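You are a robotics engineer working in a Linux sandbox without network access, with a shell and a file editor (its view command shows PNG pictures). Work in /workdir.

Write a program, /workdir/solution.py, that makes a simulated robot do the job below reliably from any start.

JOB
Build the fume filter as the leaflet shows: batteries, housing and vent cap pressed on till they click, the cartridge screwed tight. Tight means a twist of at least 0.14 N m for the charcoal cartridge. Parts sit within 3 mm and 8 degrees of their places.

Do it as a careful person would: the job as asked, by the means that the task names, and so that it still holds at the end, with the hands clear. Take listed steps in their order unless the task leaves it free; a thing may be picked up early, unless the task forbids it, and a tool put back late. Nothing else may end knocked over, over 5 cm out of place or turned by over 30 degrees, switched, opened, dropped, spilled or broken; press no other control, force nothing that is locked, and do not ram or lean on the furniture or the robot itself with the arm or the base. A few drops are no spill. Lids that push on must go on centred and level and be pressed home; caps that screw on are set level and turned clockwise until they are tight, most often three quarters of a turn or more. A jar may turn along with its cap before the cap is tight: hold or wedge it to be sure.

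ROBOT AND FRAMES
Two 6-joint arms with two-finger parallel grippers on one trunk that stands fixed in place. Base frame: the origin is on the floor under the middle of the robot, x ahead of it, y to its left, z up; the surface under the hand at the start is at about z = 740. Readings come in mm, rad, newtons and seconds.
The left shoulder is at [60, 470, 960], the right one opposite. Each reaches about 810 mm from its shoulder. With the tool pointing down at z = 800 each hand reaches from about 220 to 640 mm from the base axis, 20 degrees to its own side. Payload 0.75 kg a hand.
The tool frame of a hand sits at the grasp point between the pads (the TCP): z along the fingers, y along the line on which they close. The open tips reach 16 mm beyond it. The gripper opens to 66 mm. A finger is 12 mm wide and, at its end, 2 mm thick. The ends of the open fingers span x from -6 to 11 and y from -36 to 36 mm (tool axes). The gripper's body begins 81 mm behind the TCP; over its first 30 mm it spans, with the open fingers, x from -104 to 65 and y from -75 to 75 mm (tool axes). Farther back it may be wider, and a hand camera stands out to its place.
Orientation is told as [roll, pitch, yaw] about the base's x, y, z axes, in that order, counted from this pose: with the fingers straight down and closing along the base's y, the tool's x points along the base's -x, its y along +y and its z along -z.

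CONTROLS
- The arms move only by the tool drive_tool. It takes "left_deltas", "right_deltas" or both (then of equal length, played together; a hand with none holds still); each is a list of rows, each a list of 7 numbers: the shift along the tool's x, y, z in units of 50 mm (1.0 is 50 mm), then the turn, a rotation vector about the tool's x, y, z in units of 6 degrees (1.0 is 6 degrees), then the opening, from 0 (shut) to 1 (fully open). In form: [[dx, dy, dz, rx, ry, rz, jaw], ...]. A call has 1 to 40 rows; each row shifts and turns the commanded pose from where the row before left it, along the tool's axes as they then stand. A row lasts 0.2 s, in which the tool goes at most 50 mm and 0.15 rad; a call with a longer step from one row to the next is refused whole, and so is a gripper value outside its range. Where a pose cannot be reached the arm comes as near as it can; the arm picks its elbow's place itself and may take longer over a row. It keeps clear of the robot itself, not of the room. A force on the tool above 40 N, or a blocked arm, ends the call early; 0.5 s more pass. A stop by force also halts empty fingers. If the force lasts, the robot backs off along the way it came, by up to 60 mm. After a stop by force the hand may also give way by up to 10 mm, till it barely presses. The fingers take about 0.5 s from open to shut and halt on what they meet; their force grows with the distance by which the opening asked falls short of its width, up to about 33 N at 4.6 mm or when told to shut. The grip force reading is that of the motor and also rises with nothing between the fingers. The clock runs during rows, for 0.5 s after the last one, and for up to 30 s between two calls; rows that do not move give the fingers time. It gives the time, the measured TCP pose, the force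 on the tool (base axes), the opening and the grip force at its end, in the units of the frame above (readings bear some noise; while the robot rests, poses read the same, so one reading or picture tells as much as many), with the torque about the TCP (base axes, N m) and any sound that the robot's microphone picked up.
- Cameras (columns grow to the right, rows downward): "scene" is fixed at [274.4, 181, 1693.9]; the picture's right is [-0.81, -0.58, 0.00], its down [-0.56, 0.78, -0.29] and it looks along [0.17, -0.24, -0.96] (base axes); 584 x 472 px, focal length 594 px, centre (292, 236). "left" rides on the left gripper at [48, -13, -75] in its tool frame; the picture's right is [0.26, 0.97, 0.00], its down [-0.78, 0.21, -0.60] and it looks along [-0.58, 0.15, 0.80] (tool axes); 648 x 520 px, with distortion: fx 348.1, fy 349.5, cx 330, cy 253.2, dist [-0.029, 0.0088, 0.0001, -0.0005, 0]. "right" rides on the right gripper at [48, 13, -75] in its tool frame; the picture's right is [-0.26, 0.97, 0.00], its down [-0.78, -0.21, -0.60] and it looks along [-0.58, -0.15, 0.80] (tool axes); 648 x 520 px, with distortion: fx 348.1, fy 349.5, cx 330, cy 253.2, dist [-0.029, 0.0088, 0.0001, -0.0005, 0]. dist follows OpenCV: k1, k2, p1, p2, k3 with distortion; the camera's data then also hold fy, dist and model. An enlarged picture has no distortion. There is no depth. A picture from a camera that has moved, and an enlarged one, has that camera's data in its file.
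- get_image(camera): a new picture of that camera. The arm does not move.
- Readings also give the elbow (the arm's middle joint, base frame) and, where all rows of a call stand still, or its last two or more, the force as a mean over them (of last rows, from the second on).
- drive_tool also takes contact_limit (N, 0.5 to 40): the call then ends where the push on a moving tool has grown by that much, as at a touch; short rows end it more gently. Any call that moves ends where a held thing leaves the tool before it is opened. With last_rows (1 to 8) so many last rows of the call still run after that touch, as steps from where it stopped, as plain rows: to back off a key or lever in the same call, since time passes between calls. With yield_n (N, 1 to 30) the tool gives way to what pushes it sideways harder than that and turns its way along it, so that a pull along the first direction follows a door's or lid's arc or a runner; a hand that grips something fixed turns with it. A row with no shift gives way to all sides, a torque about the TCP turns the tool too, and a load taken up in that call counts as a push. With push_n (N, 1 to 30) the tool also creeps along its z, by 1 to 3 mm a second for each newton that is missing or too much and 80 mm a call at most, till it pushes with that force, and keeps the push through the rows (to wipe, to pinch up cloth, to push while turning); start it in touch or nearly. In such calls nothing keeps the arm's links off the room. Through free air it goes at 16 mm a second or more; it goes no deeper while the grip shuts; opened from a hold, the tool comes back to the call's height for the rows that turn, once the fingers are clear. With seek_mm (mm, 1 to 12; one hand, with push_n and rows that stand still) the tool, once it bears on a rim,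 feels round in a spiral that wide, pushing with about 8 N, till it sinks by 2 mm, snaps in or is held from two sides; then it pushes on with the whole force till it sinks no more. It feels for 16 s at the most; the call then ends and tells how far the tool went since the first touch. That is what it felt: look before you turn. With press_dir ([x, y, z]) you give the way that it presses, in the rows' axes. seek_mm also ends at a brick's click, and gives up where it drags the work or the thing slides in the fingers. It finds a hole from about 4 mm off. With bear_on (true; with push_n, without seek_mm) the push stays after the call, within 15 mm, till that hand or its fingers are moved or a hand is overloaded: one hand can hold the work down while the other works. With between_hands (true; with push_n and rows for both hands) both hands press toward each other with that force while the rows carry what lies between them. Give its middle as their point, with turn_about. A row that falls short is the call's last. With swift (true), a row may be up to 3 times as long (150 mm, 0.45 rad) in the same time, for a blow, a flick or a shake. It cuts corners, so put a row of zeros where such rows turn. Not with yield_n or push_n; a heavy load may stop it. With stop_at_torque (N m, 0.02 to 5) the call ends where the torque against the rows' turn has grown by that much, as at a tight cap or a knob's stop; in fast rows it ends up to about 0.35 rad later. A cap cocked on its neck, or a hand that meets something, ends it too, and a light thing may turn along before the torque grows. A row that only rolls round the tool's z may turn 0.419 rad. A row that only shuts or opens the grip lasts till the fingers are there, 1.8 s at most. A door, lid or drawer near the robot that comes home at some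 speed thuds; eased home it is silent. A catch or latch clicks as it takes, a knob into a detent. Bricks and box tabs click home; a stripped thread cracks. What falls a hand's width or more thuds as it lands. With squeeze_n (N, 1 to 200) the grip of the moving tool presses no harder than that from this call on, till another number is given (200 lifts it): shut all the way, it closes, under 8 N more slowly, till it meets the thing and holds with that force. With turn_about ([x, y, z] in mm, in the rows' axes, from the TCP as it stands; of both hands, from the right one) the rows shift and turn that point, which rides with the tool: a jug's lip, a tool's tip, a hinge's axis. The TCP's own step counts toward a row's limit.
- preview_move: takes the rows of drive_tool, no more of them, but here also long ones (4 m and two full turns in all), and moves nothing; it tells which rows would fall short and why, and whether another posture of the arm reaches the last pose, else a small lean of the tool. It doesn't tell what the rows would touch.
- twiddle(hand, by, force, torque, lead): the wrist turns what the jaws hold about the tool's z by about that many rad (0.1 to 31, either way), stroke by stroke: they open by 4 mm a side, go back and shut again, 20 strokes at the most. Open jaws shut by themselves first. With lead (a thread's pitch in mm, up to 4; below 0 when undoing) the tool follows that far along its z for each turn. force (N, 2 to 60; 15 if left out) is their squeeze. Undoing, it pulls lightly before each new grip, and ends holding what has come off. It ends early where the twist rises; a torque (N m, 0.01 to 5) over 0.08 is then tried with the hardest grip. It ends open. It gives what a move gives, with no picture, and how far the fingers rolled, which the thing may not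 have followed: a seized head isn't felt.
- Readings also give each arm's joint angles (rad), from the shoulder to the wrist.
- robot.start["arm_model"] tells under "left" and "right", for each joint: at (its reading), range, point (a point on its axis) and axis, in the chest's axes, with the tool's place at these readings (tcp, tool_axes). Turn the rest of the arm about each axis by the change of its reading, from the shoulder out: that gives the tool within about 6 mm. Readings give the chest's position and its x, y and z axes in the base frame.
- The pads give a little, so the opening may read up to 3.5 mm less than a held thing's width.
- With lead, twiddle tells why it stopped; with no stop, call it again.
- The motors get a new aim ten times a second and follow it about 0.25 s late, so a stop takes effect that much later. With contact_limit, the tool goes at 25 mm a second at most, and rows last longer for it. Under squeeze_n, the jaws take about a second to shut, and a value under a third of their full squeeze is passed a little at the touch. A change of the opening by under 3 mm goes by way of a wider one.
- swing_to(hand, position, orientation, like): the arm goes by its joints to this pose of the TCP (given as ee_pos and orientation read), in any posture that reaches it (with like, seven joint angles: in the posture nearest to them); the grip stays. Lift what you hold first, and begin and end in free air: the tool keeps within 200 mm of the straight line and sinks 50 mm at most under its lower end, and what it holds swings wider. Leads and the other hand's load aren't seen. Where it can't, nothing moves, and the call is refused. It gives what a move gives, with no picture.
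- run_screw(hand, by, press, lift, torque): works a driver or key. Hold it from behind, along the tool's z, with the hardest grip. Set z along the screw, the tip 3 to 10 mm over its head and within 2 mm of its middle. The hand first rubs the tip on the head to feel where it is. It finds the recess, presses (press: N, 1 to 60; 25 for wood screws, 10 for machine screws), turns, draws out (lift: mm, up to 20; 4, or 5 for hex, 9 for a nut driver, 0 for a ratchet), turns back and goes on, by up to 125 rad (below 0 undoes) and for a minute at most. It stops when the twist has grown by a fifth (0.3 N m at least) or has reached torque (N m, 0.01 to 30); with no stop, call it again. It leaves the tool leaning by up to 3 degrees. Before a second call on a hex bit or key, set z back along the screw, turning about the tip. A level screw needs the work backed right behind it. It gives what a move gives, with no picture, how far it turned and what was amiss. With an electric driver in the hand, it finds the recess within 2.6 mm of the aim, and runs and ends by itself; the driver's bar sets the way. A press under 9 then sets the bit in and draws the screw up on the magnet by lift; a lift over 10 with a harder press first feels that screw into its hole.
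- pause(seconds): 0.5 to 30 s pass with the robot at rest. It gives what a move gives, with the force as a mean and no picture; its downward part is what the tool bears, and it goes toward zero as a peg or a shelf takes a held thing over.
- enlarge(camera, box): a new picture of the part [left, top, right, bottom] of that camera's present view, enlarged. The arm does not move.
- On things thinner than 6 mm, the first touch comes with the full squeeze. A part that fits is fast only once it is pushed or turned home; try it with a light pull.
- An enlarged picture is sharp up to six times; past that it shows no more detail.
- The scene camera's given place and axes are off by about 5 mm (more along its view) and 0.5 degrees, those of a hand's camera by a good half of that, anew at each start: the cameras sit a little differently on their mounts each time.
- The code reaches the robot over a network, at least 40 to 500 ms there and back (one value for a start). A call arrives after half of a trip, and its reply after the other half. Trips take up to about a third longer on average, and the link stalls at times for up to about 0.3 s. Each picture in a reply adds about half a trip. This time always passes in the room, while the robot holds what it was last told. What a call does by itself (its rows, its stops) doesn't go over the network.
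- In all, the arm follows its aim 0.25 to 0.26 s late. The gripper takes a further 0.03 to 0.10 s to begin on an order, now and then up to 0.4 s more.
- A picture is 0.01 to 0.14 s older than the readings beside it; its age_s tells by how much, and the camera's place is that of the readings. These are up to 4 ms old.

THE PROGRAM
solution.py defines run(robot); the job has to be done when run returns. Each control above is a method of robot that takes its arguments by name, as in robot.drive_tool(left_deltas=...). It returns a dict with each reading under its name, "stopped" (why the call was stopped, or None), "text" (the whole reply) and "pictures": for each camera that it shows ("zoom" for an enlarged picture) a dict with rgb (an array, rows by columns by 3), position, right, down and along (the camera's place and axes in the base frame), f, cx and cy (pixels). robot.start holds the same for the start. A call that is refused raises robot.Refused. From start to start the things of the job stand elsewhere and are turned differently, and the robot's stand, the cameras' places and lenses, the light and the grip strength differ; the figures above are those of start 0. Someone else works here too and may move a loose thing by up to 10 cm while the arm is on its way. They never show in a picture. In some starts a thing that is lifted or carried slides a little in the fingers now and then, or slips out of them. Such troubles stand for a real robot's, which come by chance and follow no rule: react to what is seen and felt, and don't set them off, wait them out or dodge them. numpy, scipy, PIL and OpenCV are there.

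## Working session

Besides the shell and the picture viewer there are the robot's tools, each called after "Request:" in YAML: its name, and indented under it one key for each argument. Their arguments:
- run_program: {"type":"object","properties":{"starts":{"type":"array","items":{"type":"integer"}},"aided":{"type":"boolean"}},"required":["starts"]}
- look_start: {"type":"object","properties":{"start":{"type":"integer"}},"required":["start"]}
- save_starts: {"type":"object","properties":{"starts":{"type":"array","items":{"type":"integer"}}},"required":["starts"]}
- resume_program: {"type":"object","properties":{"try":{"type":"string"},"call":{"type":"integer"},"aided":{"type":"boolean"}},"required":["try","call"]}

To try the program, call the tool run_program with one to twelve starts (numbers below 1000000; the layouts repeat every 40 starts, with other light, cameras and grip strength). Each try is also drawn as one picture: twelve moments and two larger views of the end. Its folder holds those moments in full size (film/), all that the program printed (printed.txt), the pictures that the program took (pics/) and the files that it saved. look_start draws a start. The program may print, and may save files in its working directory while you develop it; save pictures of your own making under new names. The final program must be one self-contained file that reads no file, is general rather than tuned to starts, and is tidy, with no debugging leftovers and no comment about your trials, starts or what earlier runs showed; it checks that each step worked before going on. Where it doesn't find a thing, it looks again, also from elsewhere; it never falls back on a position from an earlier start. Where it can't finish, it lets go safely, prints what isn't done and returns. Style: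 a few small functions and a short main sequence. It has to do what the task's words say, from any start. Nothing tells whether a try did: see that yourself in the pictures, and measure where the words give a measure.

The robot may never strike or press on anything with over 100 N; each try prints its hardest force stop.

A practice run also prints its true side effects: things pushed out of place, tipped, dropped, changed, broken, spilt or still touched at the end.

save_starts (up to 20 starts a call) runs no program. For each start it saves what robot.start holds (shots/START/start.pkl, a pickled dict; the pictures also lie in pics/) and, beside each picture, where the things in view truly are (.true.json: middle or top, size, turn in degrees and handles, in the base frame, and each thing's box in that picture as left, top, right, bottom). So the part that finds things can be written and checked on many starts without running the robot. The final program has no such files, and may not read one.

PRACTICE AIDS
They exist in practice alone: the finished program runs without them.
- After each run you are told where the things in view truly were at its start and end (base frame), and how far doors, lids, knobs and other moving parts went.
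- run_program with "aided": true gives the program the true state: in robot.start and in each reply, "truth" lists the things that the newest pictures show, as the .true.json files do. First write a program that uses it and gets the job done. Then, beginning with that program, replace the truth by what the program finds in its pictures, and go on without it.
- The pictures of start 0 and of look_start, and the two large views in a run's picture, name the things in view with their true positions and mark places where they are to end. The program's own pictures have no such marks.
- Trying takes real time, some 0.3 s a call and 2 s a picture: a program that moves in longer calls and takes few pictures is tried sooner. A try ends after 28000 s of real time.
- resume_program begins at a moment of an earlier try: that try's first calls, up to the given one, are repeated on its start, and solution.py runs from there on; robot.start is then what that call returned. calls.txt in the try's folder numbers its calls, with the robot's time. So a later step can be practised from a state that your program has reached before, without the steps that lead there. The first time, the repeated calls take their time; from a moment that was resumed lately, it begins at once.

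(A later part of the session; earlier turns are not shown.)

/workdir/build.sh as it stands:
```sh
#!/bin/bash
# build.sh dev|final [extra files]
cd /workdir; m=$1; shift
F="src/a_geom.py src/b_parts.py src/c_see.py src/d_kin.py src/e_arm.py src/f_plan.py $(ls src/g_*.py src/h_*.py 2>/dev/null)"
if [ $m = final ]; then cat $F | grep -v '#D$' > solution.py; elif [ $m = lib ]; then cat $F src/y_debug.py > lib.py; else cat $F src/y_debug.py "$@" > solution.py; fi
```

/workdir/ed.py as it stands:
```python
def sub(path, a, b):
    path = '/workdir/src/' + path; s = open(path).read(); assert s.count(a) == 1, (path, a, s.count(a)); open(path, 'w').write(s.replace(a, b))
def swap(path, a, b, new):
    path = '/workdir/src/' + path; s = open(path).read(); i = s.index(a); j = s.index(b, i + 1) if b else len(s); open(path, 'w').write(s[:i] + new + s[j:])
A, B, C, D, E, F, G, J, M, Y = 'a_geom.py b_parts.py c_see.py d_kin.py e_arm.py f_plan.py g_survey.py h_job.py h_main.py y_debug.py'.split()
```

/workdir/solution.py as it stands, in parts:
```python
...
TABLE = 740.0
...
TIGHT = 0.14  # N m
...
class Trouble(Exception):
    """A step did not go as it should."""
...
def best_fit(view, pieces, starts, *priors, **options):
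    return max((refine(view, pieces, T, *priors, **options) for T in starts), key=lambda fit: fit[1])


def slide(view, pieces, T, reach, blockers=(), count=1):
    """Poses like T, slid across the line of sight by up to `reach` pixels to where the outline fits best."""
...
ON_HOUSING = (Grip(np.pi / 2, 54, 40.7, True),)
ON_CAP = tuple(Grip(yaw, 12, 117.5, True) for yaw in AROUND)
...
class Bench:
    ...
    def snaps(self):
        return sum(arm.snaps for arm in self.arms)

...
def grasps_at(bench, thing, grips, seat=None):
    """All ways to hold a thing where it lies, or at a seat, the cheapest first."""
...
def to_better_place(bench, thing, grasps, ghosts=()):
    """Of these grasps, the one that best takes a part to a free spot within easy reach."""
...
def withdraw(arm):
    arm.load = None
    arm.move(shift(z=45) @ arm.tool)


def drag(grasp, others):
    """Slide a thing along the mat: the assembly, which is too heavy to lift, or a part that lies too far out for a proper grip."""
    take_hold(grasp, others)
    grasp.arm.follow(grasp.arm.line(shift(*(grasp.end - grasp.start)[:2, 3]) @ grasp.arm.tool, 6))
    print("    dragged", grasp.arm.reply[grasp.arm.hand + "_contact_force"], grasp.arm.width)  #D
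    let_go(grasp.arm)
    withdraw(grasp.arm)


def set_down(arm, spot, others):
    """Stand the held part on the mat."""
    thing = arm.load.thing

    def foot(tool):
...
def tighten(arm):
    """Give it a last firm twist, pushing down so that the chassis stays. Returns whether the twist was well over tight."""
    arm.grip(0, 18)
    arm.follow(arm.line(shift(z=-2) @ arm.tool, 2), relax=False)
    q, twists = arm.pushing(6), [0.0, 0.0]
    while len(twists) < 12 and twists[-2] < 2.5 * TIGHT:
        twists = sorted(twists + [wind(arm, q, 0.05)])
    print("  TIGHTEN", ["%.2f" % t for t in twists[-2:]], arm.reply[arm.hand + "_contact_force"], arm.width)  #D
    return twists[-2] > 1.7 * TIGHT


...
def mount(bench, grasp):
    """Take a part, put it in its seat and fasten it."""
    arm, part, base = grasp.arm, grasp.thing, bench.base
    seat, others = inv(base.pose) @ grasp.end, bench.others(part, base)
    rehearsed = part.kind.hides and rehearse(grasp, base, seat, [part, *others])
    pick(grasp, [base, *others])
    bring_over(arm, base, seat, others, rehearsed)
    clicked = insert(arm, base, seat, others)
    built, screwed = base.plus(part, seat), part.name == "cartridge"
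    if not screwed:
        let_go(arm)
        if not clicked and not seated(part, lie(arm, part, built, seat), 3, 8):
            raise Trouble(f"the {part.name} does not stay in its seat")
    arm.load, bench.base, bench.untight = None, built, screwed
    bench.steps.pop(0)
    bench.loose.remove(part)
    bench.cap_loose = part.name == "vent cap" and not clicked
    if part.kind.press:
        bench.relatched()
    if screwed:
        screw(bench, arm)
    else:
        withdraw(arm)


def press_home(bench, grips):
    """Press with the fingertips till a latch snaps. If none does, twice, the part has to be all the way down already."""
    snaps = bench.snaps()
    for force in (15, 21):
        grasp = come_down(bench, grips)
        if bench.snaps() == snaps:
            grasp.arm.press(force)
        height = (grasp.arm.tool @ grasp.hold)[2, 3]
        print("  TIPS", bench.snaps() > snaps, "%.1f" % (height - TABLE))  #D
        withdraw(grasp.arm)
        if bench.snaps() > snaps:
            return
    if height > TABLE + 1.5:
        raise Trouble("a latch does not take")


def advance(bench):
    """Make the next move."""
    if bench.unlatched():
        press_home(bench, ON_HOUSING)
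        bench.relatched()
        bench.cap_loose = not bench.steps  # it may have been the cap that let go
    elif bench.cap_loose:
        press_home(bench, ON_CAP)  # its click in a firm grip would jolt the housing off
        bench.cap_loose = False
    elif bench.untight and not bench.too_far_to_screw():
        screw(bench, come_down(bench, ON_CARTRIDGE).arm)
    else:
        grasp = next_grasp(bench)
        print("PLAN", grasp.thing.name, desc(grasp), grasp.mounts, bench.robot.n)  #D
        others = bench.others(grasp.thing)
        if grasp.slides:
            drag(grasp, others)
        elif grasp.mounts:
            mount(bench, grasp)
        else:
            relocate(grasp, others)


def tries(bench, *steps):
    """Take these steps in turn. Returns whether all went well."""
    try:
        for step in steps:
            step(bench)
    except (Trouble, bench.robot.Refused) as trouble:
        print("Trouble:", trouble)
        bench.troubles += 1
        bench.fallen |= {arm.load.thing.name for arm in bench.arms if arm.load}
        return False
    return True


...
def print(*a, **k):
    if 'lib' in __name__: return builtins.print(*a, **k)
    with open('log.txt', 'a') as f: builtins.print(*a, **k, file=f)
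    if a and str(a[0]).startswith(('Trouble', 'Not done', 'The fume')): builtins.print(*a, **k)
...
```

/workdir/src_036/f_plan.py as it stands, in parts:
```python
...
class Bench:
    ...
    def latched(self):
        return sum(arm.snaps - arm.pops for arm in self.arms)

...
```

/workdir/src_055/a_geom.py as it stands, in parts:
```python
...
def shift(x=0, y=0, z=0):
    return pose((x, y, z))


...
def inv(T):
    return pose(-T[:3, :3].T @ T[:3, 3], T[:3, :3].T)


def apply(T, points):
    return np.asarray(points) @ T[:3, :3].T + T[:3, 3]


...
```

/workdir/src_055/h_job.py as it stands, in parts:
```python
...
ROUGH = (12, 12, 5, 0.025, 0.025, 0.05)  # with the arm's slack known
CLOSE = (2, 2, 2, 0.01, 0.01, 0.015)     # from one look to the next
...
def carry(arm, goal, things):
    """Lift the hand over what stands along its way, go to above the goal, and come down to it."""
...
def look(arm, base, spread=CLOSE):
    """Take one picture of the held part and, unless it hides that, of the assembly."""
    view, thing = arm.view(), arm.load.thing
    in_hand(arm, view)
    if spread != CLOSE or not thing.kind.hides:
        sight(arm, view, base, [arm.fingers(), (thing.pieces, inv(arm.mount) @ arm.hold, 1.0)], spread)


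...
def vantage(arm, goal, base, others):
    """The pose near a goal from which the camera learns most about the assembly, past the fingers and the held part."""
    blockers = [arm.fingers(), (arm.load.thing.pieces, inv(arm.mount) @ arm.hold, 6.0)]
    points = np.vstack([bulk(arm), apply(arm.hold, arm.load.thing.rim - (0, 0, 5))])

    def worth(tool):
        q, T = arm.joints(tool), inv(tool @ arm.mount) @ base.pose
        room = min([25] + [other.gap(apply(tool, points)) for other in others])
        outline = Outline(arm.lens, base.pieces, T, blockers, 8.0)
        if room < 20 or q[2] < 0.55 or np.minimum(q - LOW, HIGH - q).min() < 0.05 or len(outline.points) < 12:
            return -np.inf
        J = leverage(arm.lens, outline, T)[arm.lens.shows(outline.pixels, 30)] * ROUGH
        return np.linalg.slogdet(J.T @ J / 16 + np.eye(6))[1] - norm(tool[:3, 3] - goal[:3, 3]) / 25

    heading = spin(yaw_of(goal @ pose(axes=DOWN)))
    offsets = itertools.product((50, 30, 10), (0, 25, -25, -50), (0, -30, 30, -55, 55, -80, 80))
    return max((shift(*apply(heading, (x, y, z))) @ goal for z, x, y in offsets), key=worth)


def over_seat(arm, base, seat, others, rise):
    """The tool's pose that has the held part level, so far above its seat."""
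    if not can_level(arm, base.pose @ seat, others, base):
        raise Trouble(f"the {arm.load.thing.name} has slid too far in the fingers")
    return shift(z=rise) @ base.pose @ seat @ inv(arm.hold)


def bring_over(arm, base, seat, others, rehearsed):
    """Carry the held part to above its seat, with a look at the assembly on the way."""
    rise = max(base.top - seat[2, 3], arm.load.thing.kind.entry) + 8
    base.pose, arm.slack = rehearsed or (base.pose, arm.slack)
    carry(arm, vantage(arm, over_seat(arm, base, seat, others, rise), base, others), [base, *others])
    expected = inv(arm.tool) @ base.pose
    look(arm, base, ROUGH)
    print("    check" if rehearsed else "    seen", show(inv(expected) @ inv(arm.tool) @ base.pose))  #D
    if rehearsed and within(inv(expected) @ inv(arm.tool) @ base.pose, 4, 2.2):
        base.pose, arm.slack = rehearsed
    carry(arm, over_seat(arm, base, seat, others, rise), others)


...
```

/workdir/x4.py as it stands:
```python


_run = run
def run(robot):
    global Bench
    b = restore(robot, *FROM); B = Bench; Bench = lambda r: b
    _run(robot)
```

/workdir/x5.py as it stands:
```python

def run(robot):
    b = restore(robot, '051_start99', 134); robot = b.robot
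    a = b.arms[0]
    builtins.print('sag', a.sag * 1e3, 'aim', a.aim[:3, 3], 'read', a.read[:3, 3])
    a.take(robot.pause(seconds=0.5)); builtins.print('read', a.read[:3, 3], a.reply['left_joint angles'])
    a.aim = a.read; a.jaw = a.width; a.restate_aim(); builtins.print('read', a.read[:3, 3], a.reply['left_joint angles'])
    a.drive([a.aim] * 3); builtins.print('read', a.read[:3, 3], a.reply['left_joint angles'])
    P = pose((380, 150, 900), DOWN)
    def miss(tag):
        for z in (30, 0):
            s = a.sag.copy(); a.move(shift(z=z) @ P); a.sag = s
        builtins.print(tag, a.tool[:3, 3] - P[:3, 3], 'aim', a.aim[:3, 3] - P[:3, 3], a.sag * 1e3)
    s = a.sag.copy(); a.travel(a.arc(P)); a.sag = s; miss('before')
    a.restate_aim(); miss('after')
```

View /workdir/m.png

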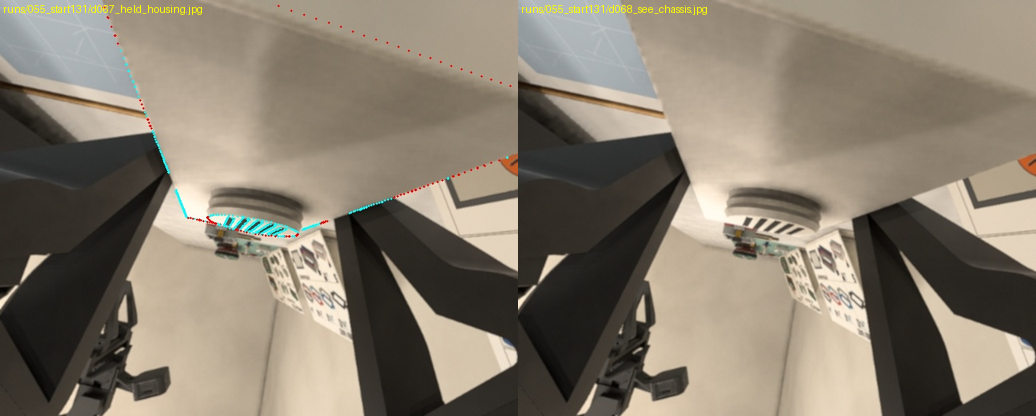

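```bash
cd /workdir; python - <<'E'
from ed import *
sub(J,'''    """The pose near a goal from which the camera learns most about the assembly, past the fingers and the held part."""''',
'''    """The pose near a goal from which the camera learns most of the assembly, past hand and part, and whether it sees any."""''')
sub(J,'''    return max((shift(*apply(heading, (x, y, z))) @ goal for z, x, y in offsets), key=worth)
''','''    best = max((shift(*apply(heading, (x, y, z))) @ goal for z, x, y in offsets), key=worth)
    return best, np.isfinite(worth(best))
''')
sub(J,'''    carry(arm, vantage(arm, over_seat(arm, base, seat, others, rise), base, others), [base, *others])
    expected = inv(arm.tool) @ base.pose
    look(arm, base, ROUGH)
''','''    viewpoint, in_sight = vantage(arm, over_seat(arm, base, seat, others, rise), base, others)
    carry(arm, viewpoint, [base, *others])
    expected = inv(arm.tool) @ base.pose
    look(arm, base, ROUGH if in_sight or not rehearsed else CLOSE)
''')
E
printf "\nFROM=('055_start131',165)\n" > x5.py; cat x4.py >> x5.py; ./build.sh dev x5.py
```

```text
(no output)
```

Request:
resume_program:
  try: "055_start131"
  call: 165
  aided: true

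```text
start 131: the program ran to its end; ended at 731 s after 264 calls; force stops 0; side effects: none; picture: runs/056_start131/film.png
truly, at the start (base frame, mm): filter chassis middle [475.0, -57.0, 750.0], turned 87.0 degrees; filter fan middle [317.0, 146.0, 750.0], turned 102.0 degrees; dust filter middle [382.0, 259.0, 750.0], turned 69.0 degrees; battery pack middle [425.0, 111.0, 751.0], turned 179.0 degrees; battery pack middle [456.0, -183.0, 751.0], turned 15.0 degrees; filter housing middle [499.0, 139.0, 760.0], turned -78.0 degrees; charcoal cartridge middle [351.0, -56.0, 768.0], turned -53.0 degrees; vent cap middle [361.0, -180.0, 752.0], turned 116.0 degrees; filter leaflet middle [691.0, 22.0, 873.0], turned -101.0 degrees; locating cone middle [288.0, 337.0, 748.0], turned 90.0 degrees; pouring gate middle [380.0, 353.0, 749.0], turned -70.0 degrees; locating cone middle [300.0, 391.0, 748.0], turned 90.0 degrees
truly, at the end (base frame, mm): filter chassis middle [435.0, -61.0, 750.0], turned 85.0 degrees; dust filter middle [435.0, -61.0, 843.0], turned 19.0 degrees; filter housing middle [435.0, -61.0, 771.0], turned -95.0 degrees; charcoal cartridge middle [435.0, -61.0, 812.0], turned -80.0 degrees; vent cap middle [435.0, -61.0, 846.0], turned 129.0 degrees; scrap tray middle [446.0, -555.0, 753.0], turned 0.0 degrees; printed tram middle [388.0, 425.0, 751.0], turned -98.0 degrees; locating cone middle [288.0, 337.0, 748.0], turned 90.0 degrees; pouring gate middle [380.0, 353.0, 749.0], turned -70.0 degrees; parting bed middle [483.0, 405.0, 751.0], turned -87.0 degrees; thumb nut middle [386.0, -765.0, 794.0], turned -90.0 degrees; mould leaflet middle [667.0, 600.0, 873.0], turned -90.0 degrees
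Trouble: the cartridge slid down in the fingers
The fume filter is built.
```

View /workdir/runs/055_start136/film.png

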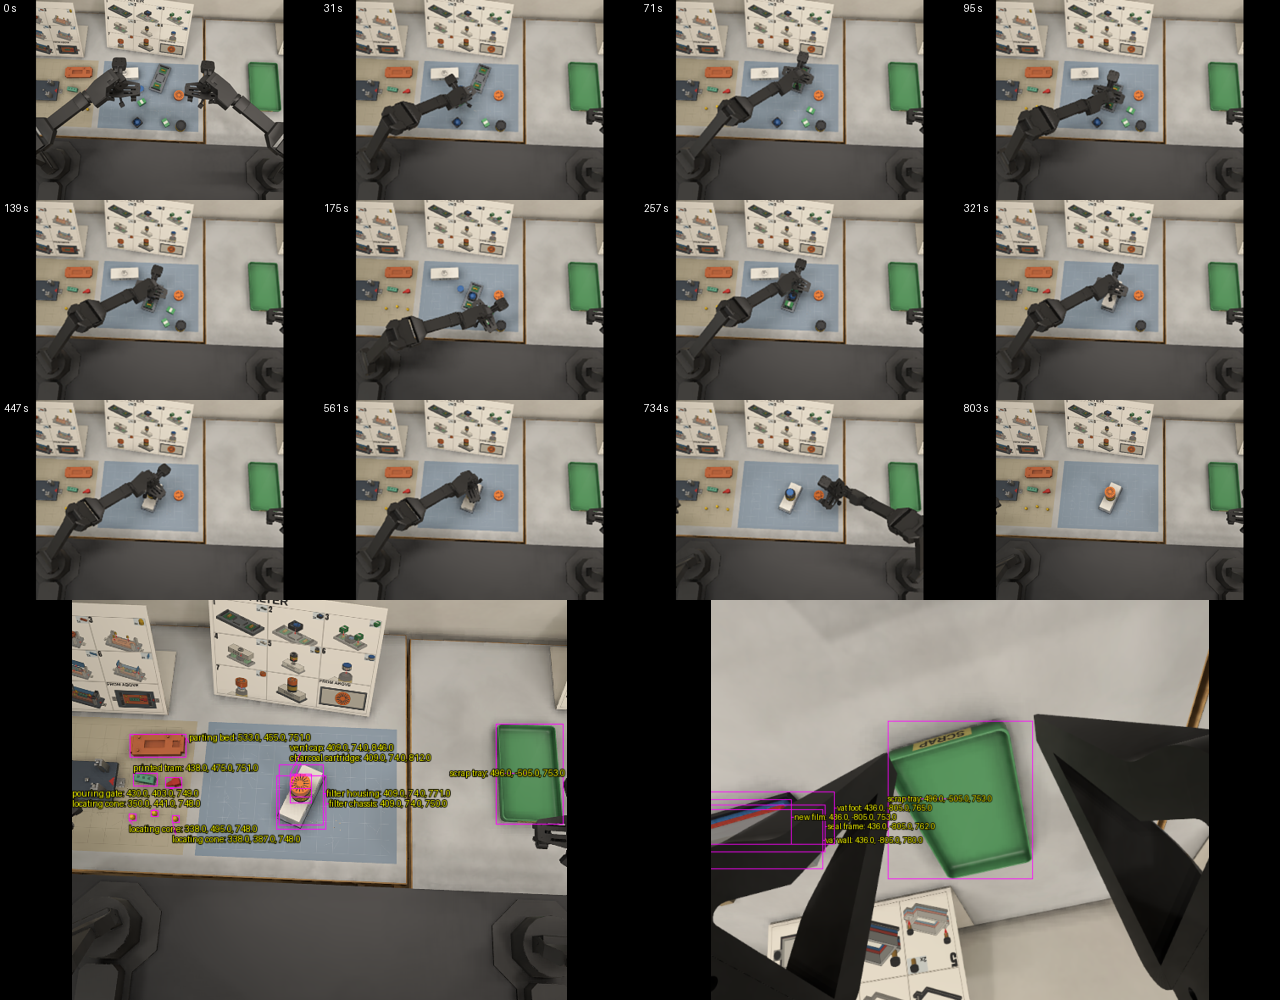

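```bash
cd /workdir; python - <<'E'
from ed import *
sub(M,'''    bench.cap_loose = part.name == "vent cap" and not clicked
''','''    bench.cap_loose = part.name == "vent cap" and not clicked
    print(f"The {part.name} is {'latched' if clicked else 'in place'}.")
''')
sub(M,'''        withdraw(grasp.arm)
        if bench.snaps() > snaps:
            return
    if height > TABLE + 1.5:
        raise Trouble("a latch does not take")
''','''        withdraw(grasp.arm)
        if bench.snaps() > snaps:
            print(f"The {name} is latched.")
            return
    if height > TABLE + 1.5:
        raise Trouble(f"the {name} does not latch")
''')
sub(M,'def press_home(bench, grips):','def press_home(bench, name, grips):')
sub(M,'press_home(bench, ON_HOUSING)','press_home(bench, "housing", ON_HOUSING)')
sub(M,'press_home(bench, ON_CAP)','press_home(bench, "vent cap", ON_CAP)')
sub(J,'''    return twists[-2] > 1.7 * TIGHT
''','''    print(f"The cartridge bears a twist of {twists[-2]:.2f} N m.")
    return twists[-2] > 1.7 * TIGHT
''')
E
./build.sh final; wc solution.py; grep -n "print\|DEBUG\|#D\|open(\|truth" solution.py; awk 'length>140' solution.py | wc -l; python -c "import solution"; cat src/c_see.py src/d_kin.py
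```

```text
 1558  9795 74556 solution.py
1359:    print(f"The cartridge bears a twist of {twists[-2]:.2f} N m.")
1489:    print(f"The {part.name} is {'latched' if clicked else 'in place'}.")
1508:            print(f"The {name} is latched.")
1542:        print("Trouble:", trouble)
1558:    print("Not done: " + "; ".join(bench.undone()) if bench.undone() else "The fume filter is built.")
2


# ---------------------------------------------------------------- fitting outlines to a picture

class View:
    """A picture with its lens and the pose that was given for its camera."""

    def __init__(self, picture):
        self.rgb = np.asarray(picture["rgb"], np.float32)
        self.focal = np.array([picture["f"], picture.get("fy", picture["f"])])
        self.centre = np.array([picture["cx"], picture["cy"]])
        self.bend = picture["dist"][:2] if "dist" in picture else (0, 0)
        axes = np.array([picture[k] for k in ("right", "down", "along")]).T
        self.pose = pose(picture["position"], Rotation.from_matrix(axes).as_matrix())
        self.size = np.array(self.rgb.shape[1::-1])
        self.smooth = cv2.GaussianBlur(self.rgb, (0, 0), 0.7)

    def project(self, points):
        xy = points[..., :2] / np.maximum(points[..., 2:], 1.0)
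        r2 = np.minimum(np.sum(xy ** 2, -1, keepdims=True), 2.5)
        return xy * (1 + self.bend[0] * r2 + self.bend[1] * r2 ** 2) * self.focal + self.centre - 0.5

    def shows(self, pixels, border=4):
        return np.all((pixels > border) & (pixels < self.size - 1 - border), -1)

    def sample(self, image, pixels):
        pixels = pixels.astype(np.float32)
        return cv2.remap(image, pixels[..., 0], pixels[..., 1], cv2.INTER_LINEAR, borderMode=cv2.BORDER_REPLICATE)


class Outline:
    """The parts of a thing's outlines that a view shows when the thing is at T in the camera's frame."""

    def __init__(self, view, pieces, T, blockers=(), gap=4.0):
        eye = inv(T)[:3, 3]
        spacing = gap * max(norm(eye), 40) / view.focal[0]
        drawn = [p for p in pieces if p.tint.any()]
        found = [p.outline(eye, spacing) for p in drawn]
        points, out, along = (np.vstack([f[k] for f in found]) for k in range(3))
        which = np.concatenate([np.full(len(f[0]), k) for k, f in enumerate(found)])
        seen = apply(T, points)
        keep = view.shows(view.project(seen)) & (seen[:, 2] > 5)
        for piece in pieces:
            if piece.solid:
                keep[keep] = ~piece.hides(eye, points[keep], -0.15)
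        for others, U, margin in blockers:
            local = apply(inv(U), seen)
            for piece in others:
                if piece.solid:
                    keep[keep] = ~piece.hides(inv(U)[:3, 3], local[keep], margin)
        self.points, self.tints = points[keep], np.array([p.tint for p in drawn], np.float32)[which[keep]]
        self.pixels = view.project(seen[keep])
        tangent = view.project(apply(T, self.points + 0.05 * along[keep])) - self.pixels
        outward = view.project(apply(T, self.points + 0.05 * out[keep])) - self.pixels
        normal = tangent[:, ::-1] * (1, -1)
        self.normals = normal * (np.sign(np.sum(normal * outward, 1)) / (norm(normal) + 1e-12))[:, None]


def edges(view, outline, reach):
    """For each outline point: offsets along its normal at which there are edges, and how well each fits its tint."""
    steps = np.arange(-reach - 2.5, reach + 2.6, 0.5)
    line = outline.pixels[:, None] + steps[:, None] * outline.normals[:, None]
    side = (outline.normals[:, ::-1] * (1, -1))[:, None]
    colour = sum(view.sample(view.smooth, line + k * side) for k in (-1, 0, 1)) / 3
    slope = norm(colour[:, 2:] - colour[:, :-2])
    before, here, after = slope[:, 3:-5], slope[:, 4:-4], slope[:, 5:-3]
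    level = np.einsum("nsc,nc->ns", np.log(colour + 15), outline.tints)
    contrast = level[:, 2:-8] - level[:, 8:-2]
    peak = (here > before) & (here >= after) & (here > 1.5) & (contrast > 0.04)
    offsets = steps[5:-5] + 0.25 * (before - after) / np.minimum(before - 2 * here + after, -1e-6)
    return np.where(peak, offsets, 0), np.where(peak, np.minimum(contrast / 0.2, 1), 0)


def match(view, outline, reach):
    """The offset of the likeliest edge at each outline point, and its weight."""
    offsets, quality = edges(view, outline, reach)
    best = np.argmax(quality * np.exp(-(offsets / reach) ** 2), 1)[:, None]
    return np.take_along_axis(offsets, best, 1)[:, 0], np.take_along_axis(quality, best, 1)[:, 0]


def leverage(view, outline, T):
    """How far each outline point moves along its normal when the thing shifts or turns in its own frame."""
    moved = [view.project(apply(T @ untwist(v), outline.points)) for v in np.eye(6) * 1e-3]
    return np.stack([np.sum((m - outline.pixels) * outline.normals, 1) for m in moved], 1) * 1e3


def support(view, outline):
    """The share of the outline that lies on fitting edges."""
    if len(outline.points) < 12:
        return 0.0
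    offsets, quality = match(view, outline, 2.0)
    return float(np.mean(np.sqrt(quality) * (np.abs(offsets) < 1.3)))


def refine(view, pieces, T, prior, spread, blockers=(), reaches=(10, 7, 5, 3, 2, 2)):
    """Move a thing from T onto the edges, and score the fit. `spread` tells how far it may lie from `prior`, in its own axes."""
    stiff = np.diag(1 / np.asarray(spread, float) ** 2) if np.ndim(spread) == 1 else np.linalg.inv(spread)
    for reach in reaches:
        outline = Outline(view, pieces, T, blockers)
        if len(outline.points) < 12:
            return T, 0.0
        offsets, quality = match(view, outline, reach)
        J, step, away = leverage(view, outline, T), np.zeros(6), twist(inv(prior) @ T)
        for scale in reach * np.array([1.0, 0.6, 0.4, 0.3]):
            w = quality / (1 + ((offsets - J @ step) / scale) ** 2) ** 2 / (1 + reach / 2) ** 2
            step = np.linalg.solve(J.T @ (J * w[:, None]) + stiff, J.T @ (w * offsets) - stiff @ away)
        T = T @ untwist(step)
    return T, support(view, Outline(view, pieces, T, blockers)) - min(0.004 * away @ stiff @ away, 0.1)


def best_fit(view, pieces, starts, *priors, **options):
    return max((refine(view, pieces, T, *priors, **options) for T in starts), key=lambda fit: fit[1])


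def slide(view, pieces, T, reach, blockers=(), count=1):
    """Poses like T, slid across the line of sight by up to `reach` pixels to where the outline fits best."""
    outline = Outline(view, pieces, T, blockers, gap=7.0)
    if len(outline.points) < 8:
        return []
    depths, level = apply(T, outline.points)[:, 2:], cv2.GaussianBlur(np.log(view.rgb + 15), (0, 0), 2.5)
    steps = np.array(list(itertools.product(range(-reach, reach + 1, 2), repeat=2))) * np.median(depths) / view.focal
    pixels = outline.pixels + steps[:, None] * view.focal / depths
    slope = sum(np.einsum("snc,nc->sn", view.sample(cv2.Sobel(level, cv2.CV_32F, 1 - k, k) / 8, pixels),
                          outline.tints * outline.normals[:, k:k + 1]) for k in (0, 1))
    score, found = np.sum(np.clip(-slope, -0.01, 0.035) * view.shows(pixels, 0), 1), []
    for _ in range(count):
        best = steps[score.argmax()]
        found.append(shift(*best) @ T)
        score[norm(steps - best) < 9 * np.median(depths) / view.focal[0]] = -np.inf
    return found


HOPS = [shift(z=z) for z in (6, -6)] + [pose(axes=turn(sign * np.array(step))) for sign in (1, -1)
                                        for step in ((0.06, 0, 0), (0, 0.06, 0), (0, 0, 0.08), (0, 0, 0.25))]


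def search(view, pieces, guess, spread, blockers, reach, enough):
    """The best fit within `reach` pixels of a guess. It hops about till the score is enough or gets no better."""
    starts = [guess] + slide(view, pieces, guess, reach, blockers, 1 + reach // 30)
    best, idle = best_fit(view, pieces, starts, guess, spread, blockers, reaches=(16, 12) * (reach > 30) + (10, 7, 5, 3, 2, 2)), 0
    for hop in HOPS * 3:
        if best[1] > enough or idle == len(HOPS):
            break
        fit = best_fit(view, pieces, slide(view, pieces, best[0] @ hop, 24, blockers) or [guess], guess, spread, blockers, reaches=(7, 5, 3, 2, 2))
        best, idle = (fit, 0) if fit[1] > best[1] + 0.02 else (best, idle + 1)
    return best


# ---------------------------------------------------------------- the arm's geometry

UPPER, OFFSET, FORE, HAND = 300.0, 59.5, 300.0, 199.7
LOW = np.array([-3.054, -1.815, 0.035, -3.054, -1.832, -3.054])
HIGH = np.array([3.054, 1.221, 3.106, 3.054, 2.199, 3.054])


class Chain:
    """An arm's six joints: azimuth, shoulder, elbow, forearm roll, wrist pitch and wrist roll."""

    def __init__(self, shoulder, sense):
        self.shoulder, self.sense = np.asarray(shoulder, float), sense

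    def frames(self, q):
        T, frames = pose(self.shoulder), []
        links = [(0, 0, 0), (0, 0, 0), (OFFSET, 0, UPPER), (0, 0, FORE), (0, 0, 0), (0, 0, 0)]
        for k, (angle, link) in enumerate(zip(q, links)):
            axis = np.array((0, 1, 0) if k in (1, 2, 4) else (0, 0, self.sense))
            T = T @ pose(link, turn(angle * axis))
            frames.append((T[:3, 3], T[:3, :3] @ axis))
        return frames, T @ shift(z=HAND)

    def tool(self, q):
        return self.frames(q)[1]

    def jacobian(self, q):
        frames, T = self.frames(q)
        return np.array([np.r_[np.cross(axis, T[:3, 3] - point), axis] for point, axis in frames]).T

    def joints(self, T):
        """Joint angles for a tool pose, elbow up, or for the nearest pose within reach."""
        x, y, z = T[:3, 3] - HAND * T[:3, 2] - self.shoulder
        azimuth, span, upper = np.arctan2(y, x), np.sqrt(x * x + y * y + z * z), np.hypot(UPPER, OFFSET)
        bend = np.arccos(np.clip((span ** 2 - upper ** 2 - FORE ** 2) / (2 * upper * FORE), -1, np.cos(0.15)))
        lift = np.arctan2(np.hypot(x, y), z) - np.arctan2(FORE * np.sin(bend), upper + FORE * np.cos(bend))
        skew = np.arctan2(OFFSET, UPPER)
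        (ca, cp), (sa, sp) = np.cos([azimuth, lift + bend]), np.sin([azimuth, lift + bend])
        W = np.array([[ca * cp, sa * cp, -sp], [-sa, ca, 0], [ca * sp, sa * sp, cp]]) @ T[:3, :3]
        rolls = self.sense * np.array([azimuth, np.arctan2(W[1, 2], W[0, 2]), np.arctan2(W[2, 1], -W[2, 0])])
        return np.clip([rolls[0], lift - skew, bend + skew, rolls[1], np.arccos(np.clip(W[2, 2], -1, 1)), rolls[2]], LOW, HIGH)
```

```bash
cd /workdir; python - <<'E'
from ed import *
sub(C,'''        fit = best_fit(view, pieces, slide(view, pieces, best[0] @ hop, 24, blockers) or [guess], guess, spread, blockers, reaches=(7, 5, 3, 2, 2))
''','''        starts = slide(view, pieces, best[0] @ hop, 24, blockers) or [guess]
        fit = best_fit(view, pieces, starts, guess, spread, blockers, reaches=(7, 5, 3, 2, 2))
''')
sub(M,'except (Trouble, bench.robot.Refused) as trouble:','except (Trouble, ValueError, bench.robot.Refused) as trouble:')
E
./build.sh final; awk 'length>138 {print NR": "$0}' solution.py
```

```text
850:     best = to_better_place(bench, turned, [grasp._replace(thing=turned, hold=grasp.hold @ step) for grasp in grasps_at(bench, thing, grips)])
```

```bash
cd /workdir; python - <<'E'
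from ed import *
sub(F,'''    best = to_better_place(bench, turned, [grasp._replace(thing=turned, hold=grasp.hold @ step) for grasp in grasps_at(bench, thing, grips)])
''','''    grasps = [grasp._replace(thing=turned, hold=grasp.hold @ step) for grasp in grasps_at(bench, thing, grips)]
    best = to_better_place(bench, turned, grasps)
''')
E
./build.sh final; python - <<'E'
import ast,builtins,re
src=open('solution.py').read(); t=ast.parse(src)
defs={n.name for n in ast.walk(t) if isinstance(n,(ast.FunctionDef,ast.ClassDef))}
stores={n.id for n in ast.walk(t) if isinstance(n,ast.Name) and isinstance(n.ctx,ast.Store)}|{a.arg for n in ast.walk(t) if isinstance(n,ast.arguments) for a in n.args+[x for x in (n.vararg,n.kwarg) if x]}
imps={(a.asname or a.name) for n in ast.walk(t) if isinstance(n,(ast.Import,ast.ImportFrom)) for a in n.names}
loads={n.id for n in ast.walk(t) if isinstance(n,ast.Name) and isinstance(n.ctx,ast.Load)}
attrs={n.attr for n in ast.walk(t) if isinstance(n,ast.Attribute)}
print('undefined',loads-defs-stores-imps-set(dir(builtins)))
print('unused',(defs|stores|imps)-loads-attrs)
E
rm -rf src_057; cp -r src src_057; cp solution.py sol_057.py
```

```text
undefined {'trouble'}
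unused {'_', '__init__'}
```

Request:
run_program:
  starts: [139,160]
  aided: false

```text
start 139: the program ran to its end; ended at 667 s after 376 calls; force stops 0; side effects: none; picture: runs/057_start139/film.png
truly, at the start (base frame, mm): filter chassis middle [435.0, -7.0, 750.0], turned -78.0 degrees; filter fan middle [289.0, 238.0, 750.0], turned -22.0 degrees; dust filter middle [318.0, 90.0, 750.0], turned 173.0 degrees; battery pack middle [412.0, 223.0, 751.0], turned -37.0 degrees; battery pack middle [557.0, -140.0, 751.0], turned -111.0 degrees; filter housing middle [468.0, 150.0, 760.0], turned -177.0 degrees; charcoal cartridge middle [481.0, 307.0, 768.0], turned -18.0 degrees; vent cap middle [309.0, 22.0, 752.0], turned -29.0 degrees; locating cone middle [338.0, 387.0, 748.0], turned 90.0 degrees; pouring gate middle [430.0, 403.0, 749.0], turned -70.0 degrees; locating cone middle [350.0, 441.0, 748.0], turned 90.0 degrees; printed tram middle [438.0, 475.0, 751.0], turned -98.0 degrees; locating cone middle [338.0, 495.0, 748.0], turned 90.0 degrees; filter leaflet middle [713.0, 136.0, 873.0], turned -87.0 degrees; parting bed middle [533.0, 455.0, 751.0], turned -87.0 degrees
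truly, at the end (base frame, mm): filter chassis middle [403.0, -65.0, 750.0], turned -78.0 degrees; filter housing middle [403.0, -65.0, 771.0], turned 102.0 degrees; charcoal cartridge middle [403.0, -65.0, 812.0], turned -74.0 degrees; vent cap middle [403.0, -65.0, 846.0], turned 12.0 degrees; locating cone middle [338.0, 495.0, 748.0], turned 90.0 degrees; locating cone middle [350.0, 441.0, 748.0], turned 90.0 degrees; locating cone middle [338.0, 387.0, 748.0], turned 90.0 degrees; printed tram middle [438.0, 475.0, 751.0], turned -98.0 degrees; scrap tray middle [496.0, -505.0, 753.0], turned 0.0 degrees; pouring gate middle [430.0, 403.0, 749.0], turned -70.0 degrees; thumb nut middle [436.0, -715.0, 794.0], turned -90.0 degrees; parting bed middle [533.0, 455.0, 751.0], turned -87.0 degrees; vat wall middle [436.0, -805.0, 780.0], turned -90.0 degrees; seal frame middle [436.0, -805.0, 762.0], turned -90.0 degrees; new film middle [436.0, -805.0, 753.0], turned -90.0 degrees; vat foot middle [436.0, -805.0, 765.0], turned -90.0 degrees
The fan is in place.
The battery is latched.
The battery is latched.
The housing is latched.
The cartridge is in place.
The cartridge bears a twist of 0.55 N m.
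The dust filter is in place.
The vent cap is in place.
The vent cap is latched.
The fume filter is built.

start 160: the program ran to its end; ended at 761 s after 422 calls; force stops 0; side effects: none; picture: runs/057_start160/film.png
truly, at the start (base frame, mm): filter chassis middle [424.0, 88.0, 750.0], turned -176.0 degrees; filter fan middle [285.0, 28.0, 750.0], turned 108.0 degrees; dust filter middle [381.0, 178.0, 750.0], turned -50.0 degrees; battery pack middle [353.0, -168.0, 751.0], turned 166.0 degrees; battery pack middle [431.0, -168.0, 751.0], turned 161.0 degrees; filter housing middle [572.0, 159.0, 760.0], turned 91.0 degrees; charcoal cartridge middle [457.0, -100.0, 768.0], turned -93.0 degrees; vent cap middle [567.0, -230.0, 752.0], turned 59.0 degrees; locating cone middle [338.0, 287.0, 748.0], turned 90.0 degrees; locating cone middle [350.0, 341.0, 748.0], turned 90.0 degrees; pouring gate middle [430.0, 303.0, 749.0], turned -70.0 degrees; locating cone middle [338.0, 395.0, 748.0], turned 90.0 degrees
truly, at the end (base frame, mm): filter chassis middle [424.0, 89.0, 750.0], turned -176.0 degrees; filter housing middle [424.0, 89.0, 771.0], turned -176.0 degrees; charcoal cartridge middle [424.0, 89.0, 812.0], turned -66.0 degrees; vent cap middle [424.0, 89.0, 846.0], turned 117.0 degrees; locating cone middle [338.0, 395.0, 748.0], turned 90.0 degrees; locating cone middle [350.0, 341.0, 748.0], turned 90.0 degrees; printed tram middle [438.0, 375.0, 751.0], turned -98.0 degrees; locating cone middle [338.0, 287.0, 748.0], turned 90.0 degrees; pouring gate middle [430.0, 303.0, 749.0], turned -70.0 degrees; scrap tray middle [496.0, -605.0, 753.0], turned 0.0 degrees; parting bed middle [533.0, 355.0, 751.0], turned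 -87.0 degrees
The fan is in place.
The battery is latched.
The battery is latched.
The housing is latched.
Trouble: the cartridge slid down in the fingers
The cartridge is in place.
The cartridge bears a twist of 0.57 N m.
The dust filter is in place.
The vent cap is in place.
The vent cap is latched.
The fume filter is built.
```

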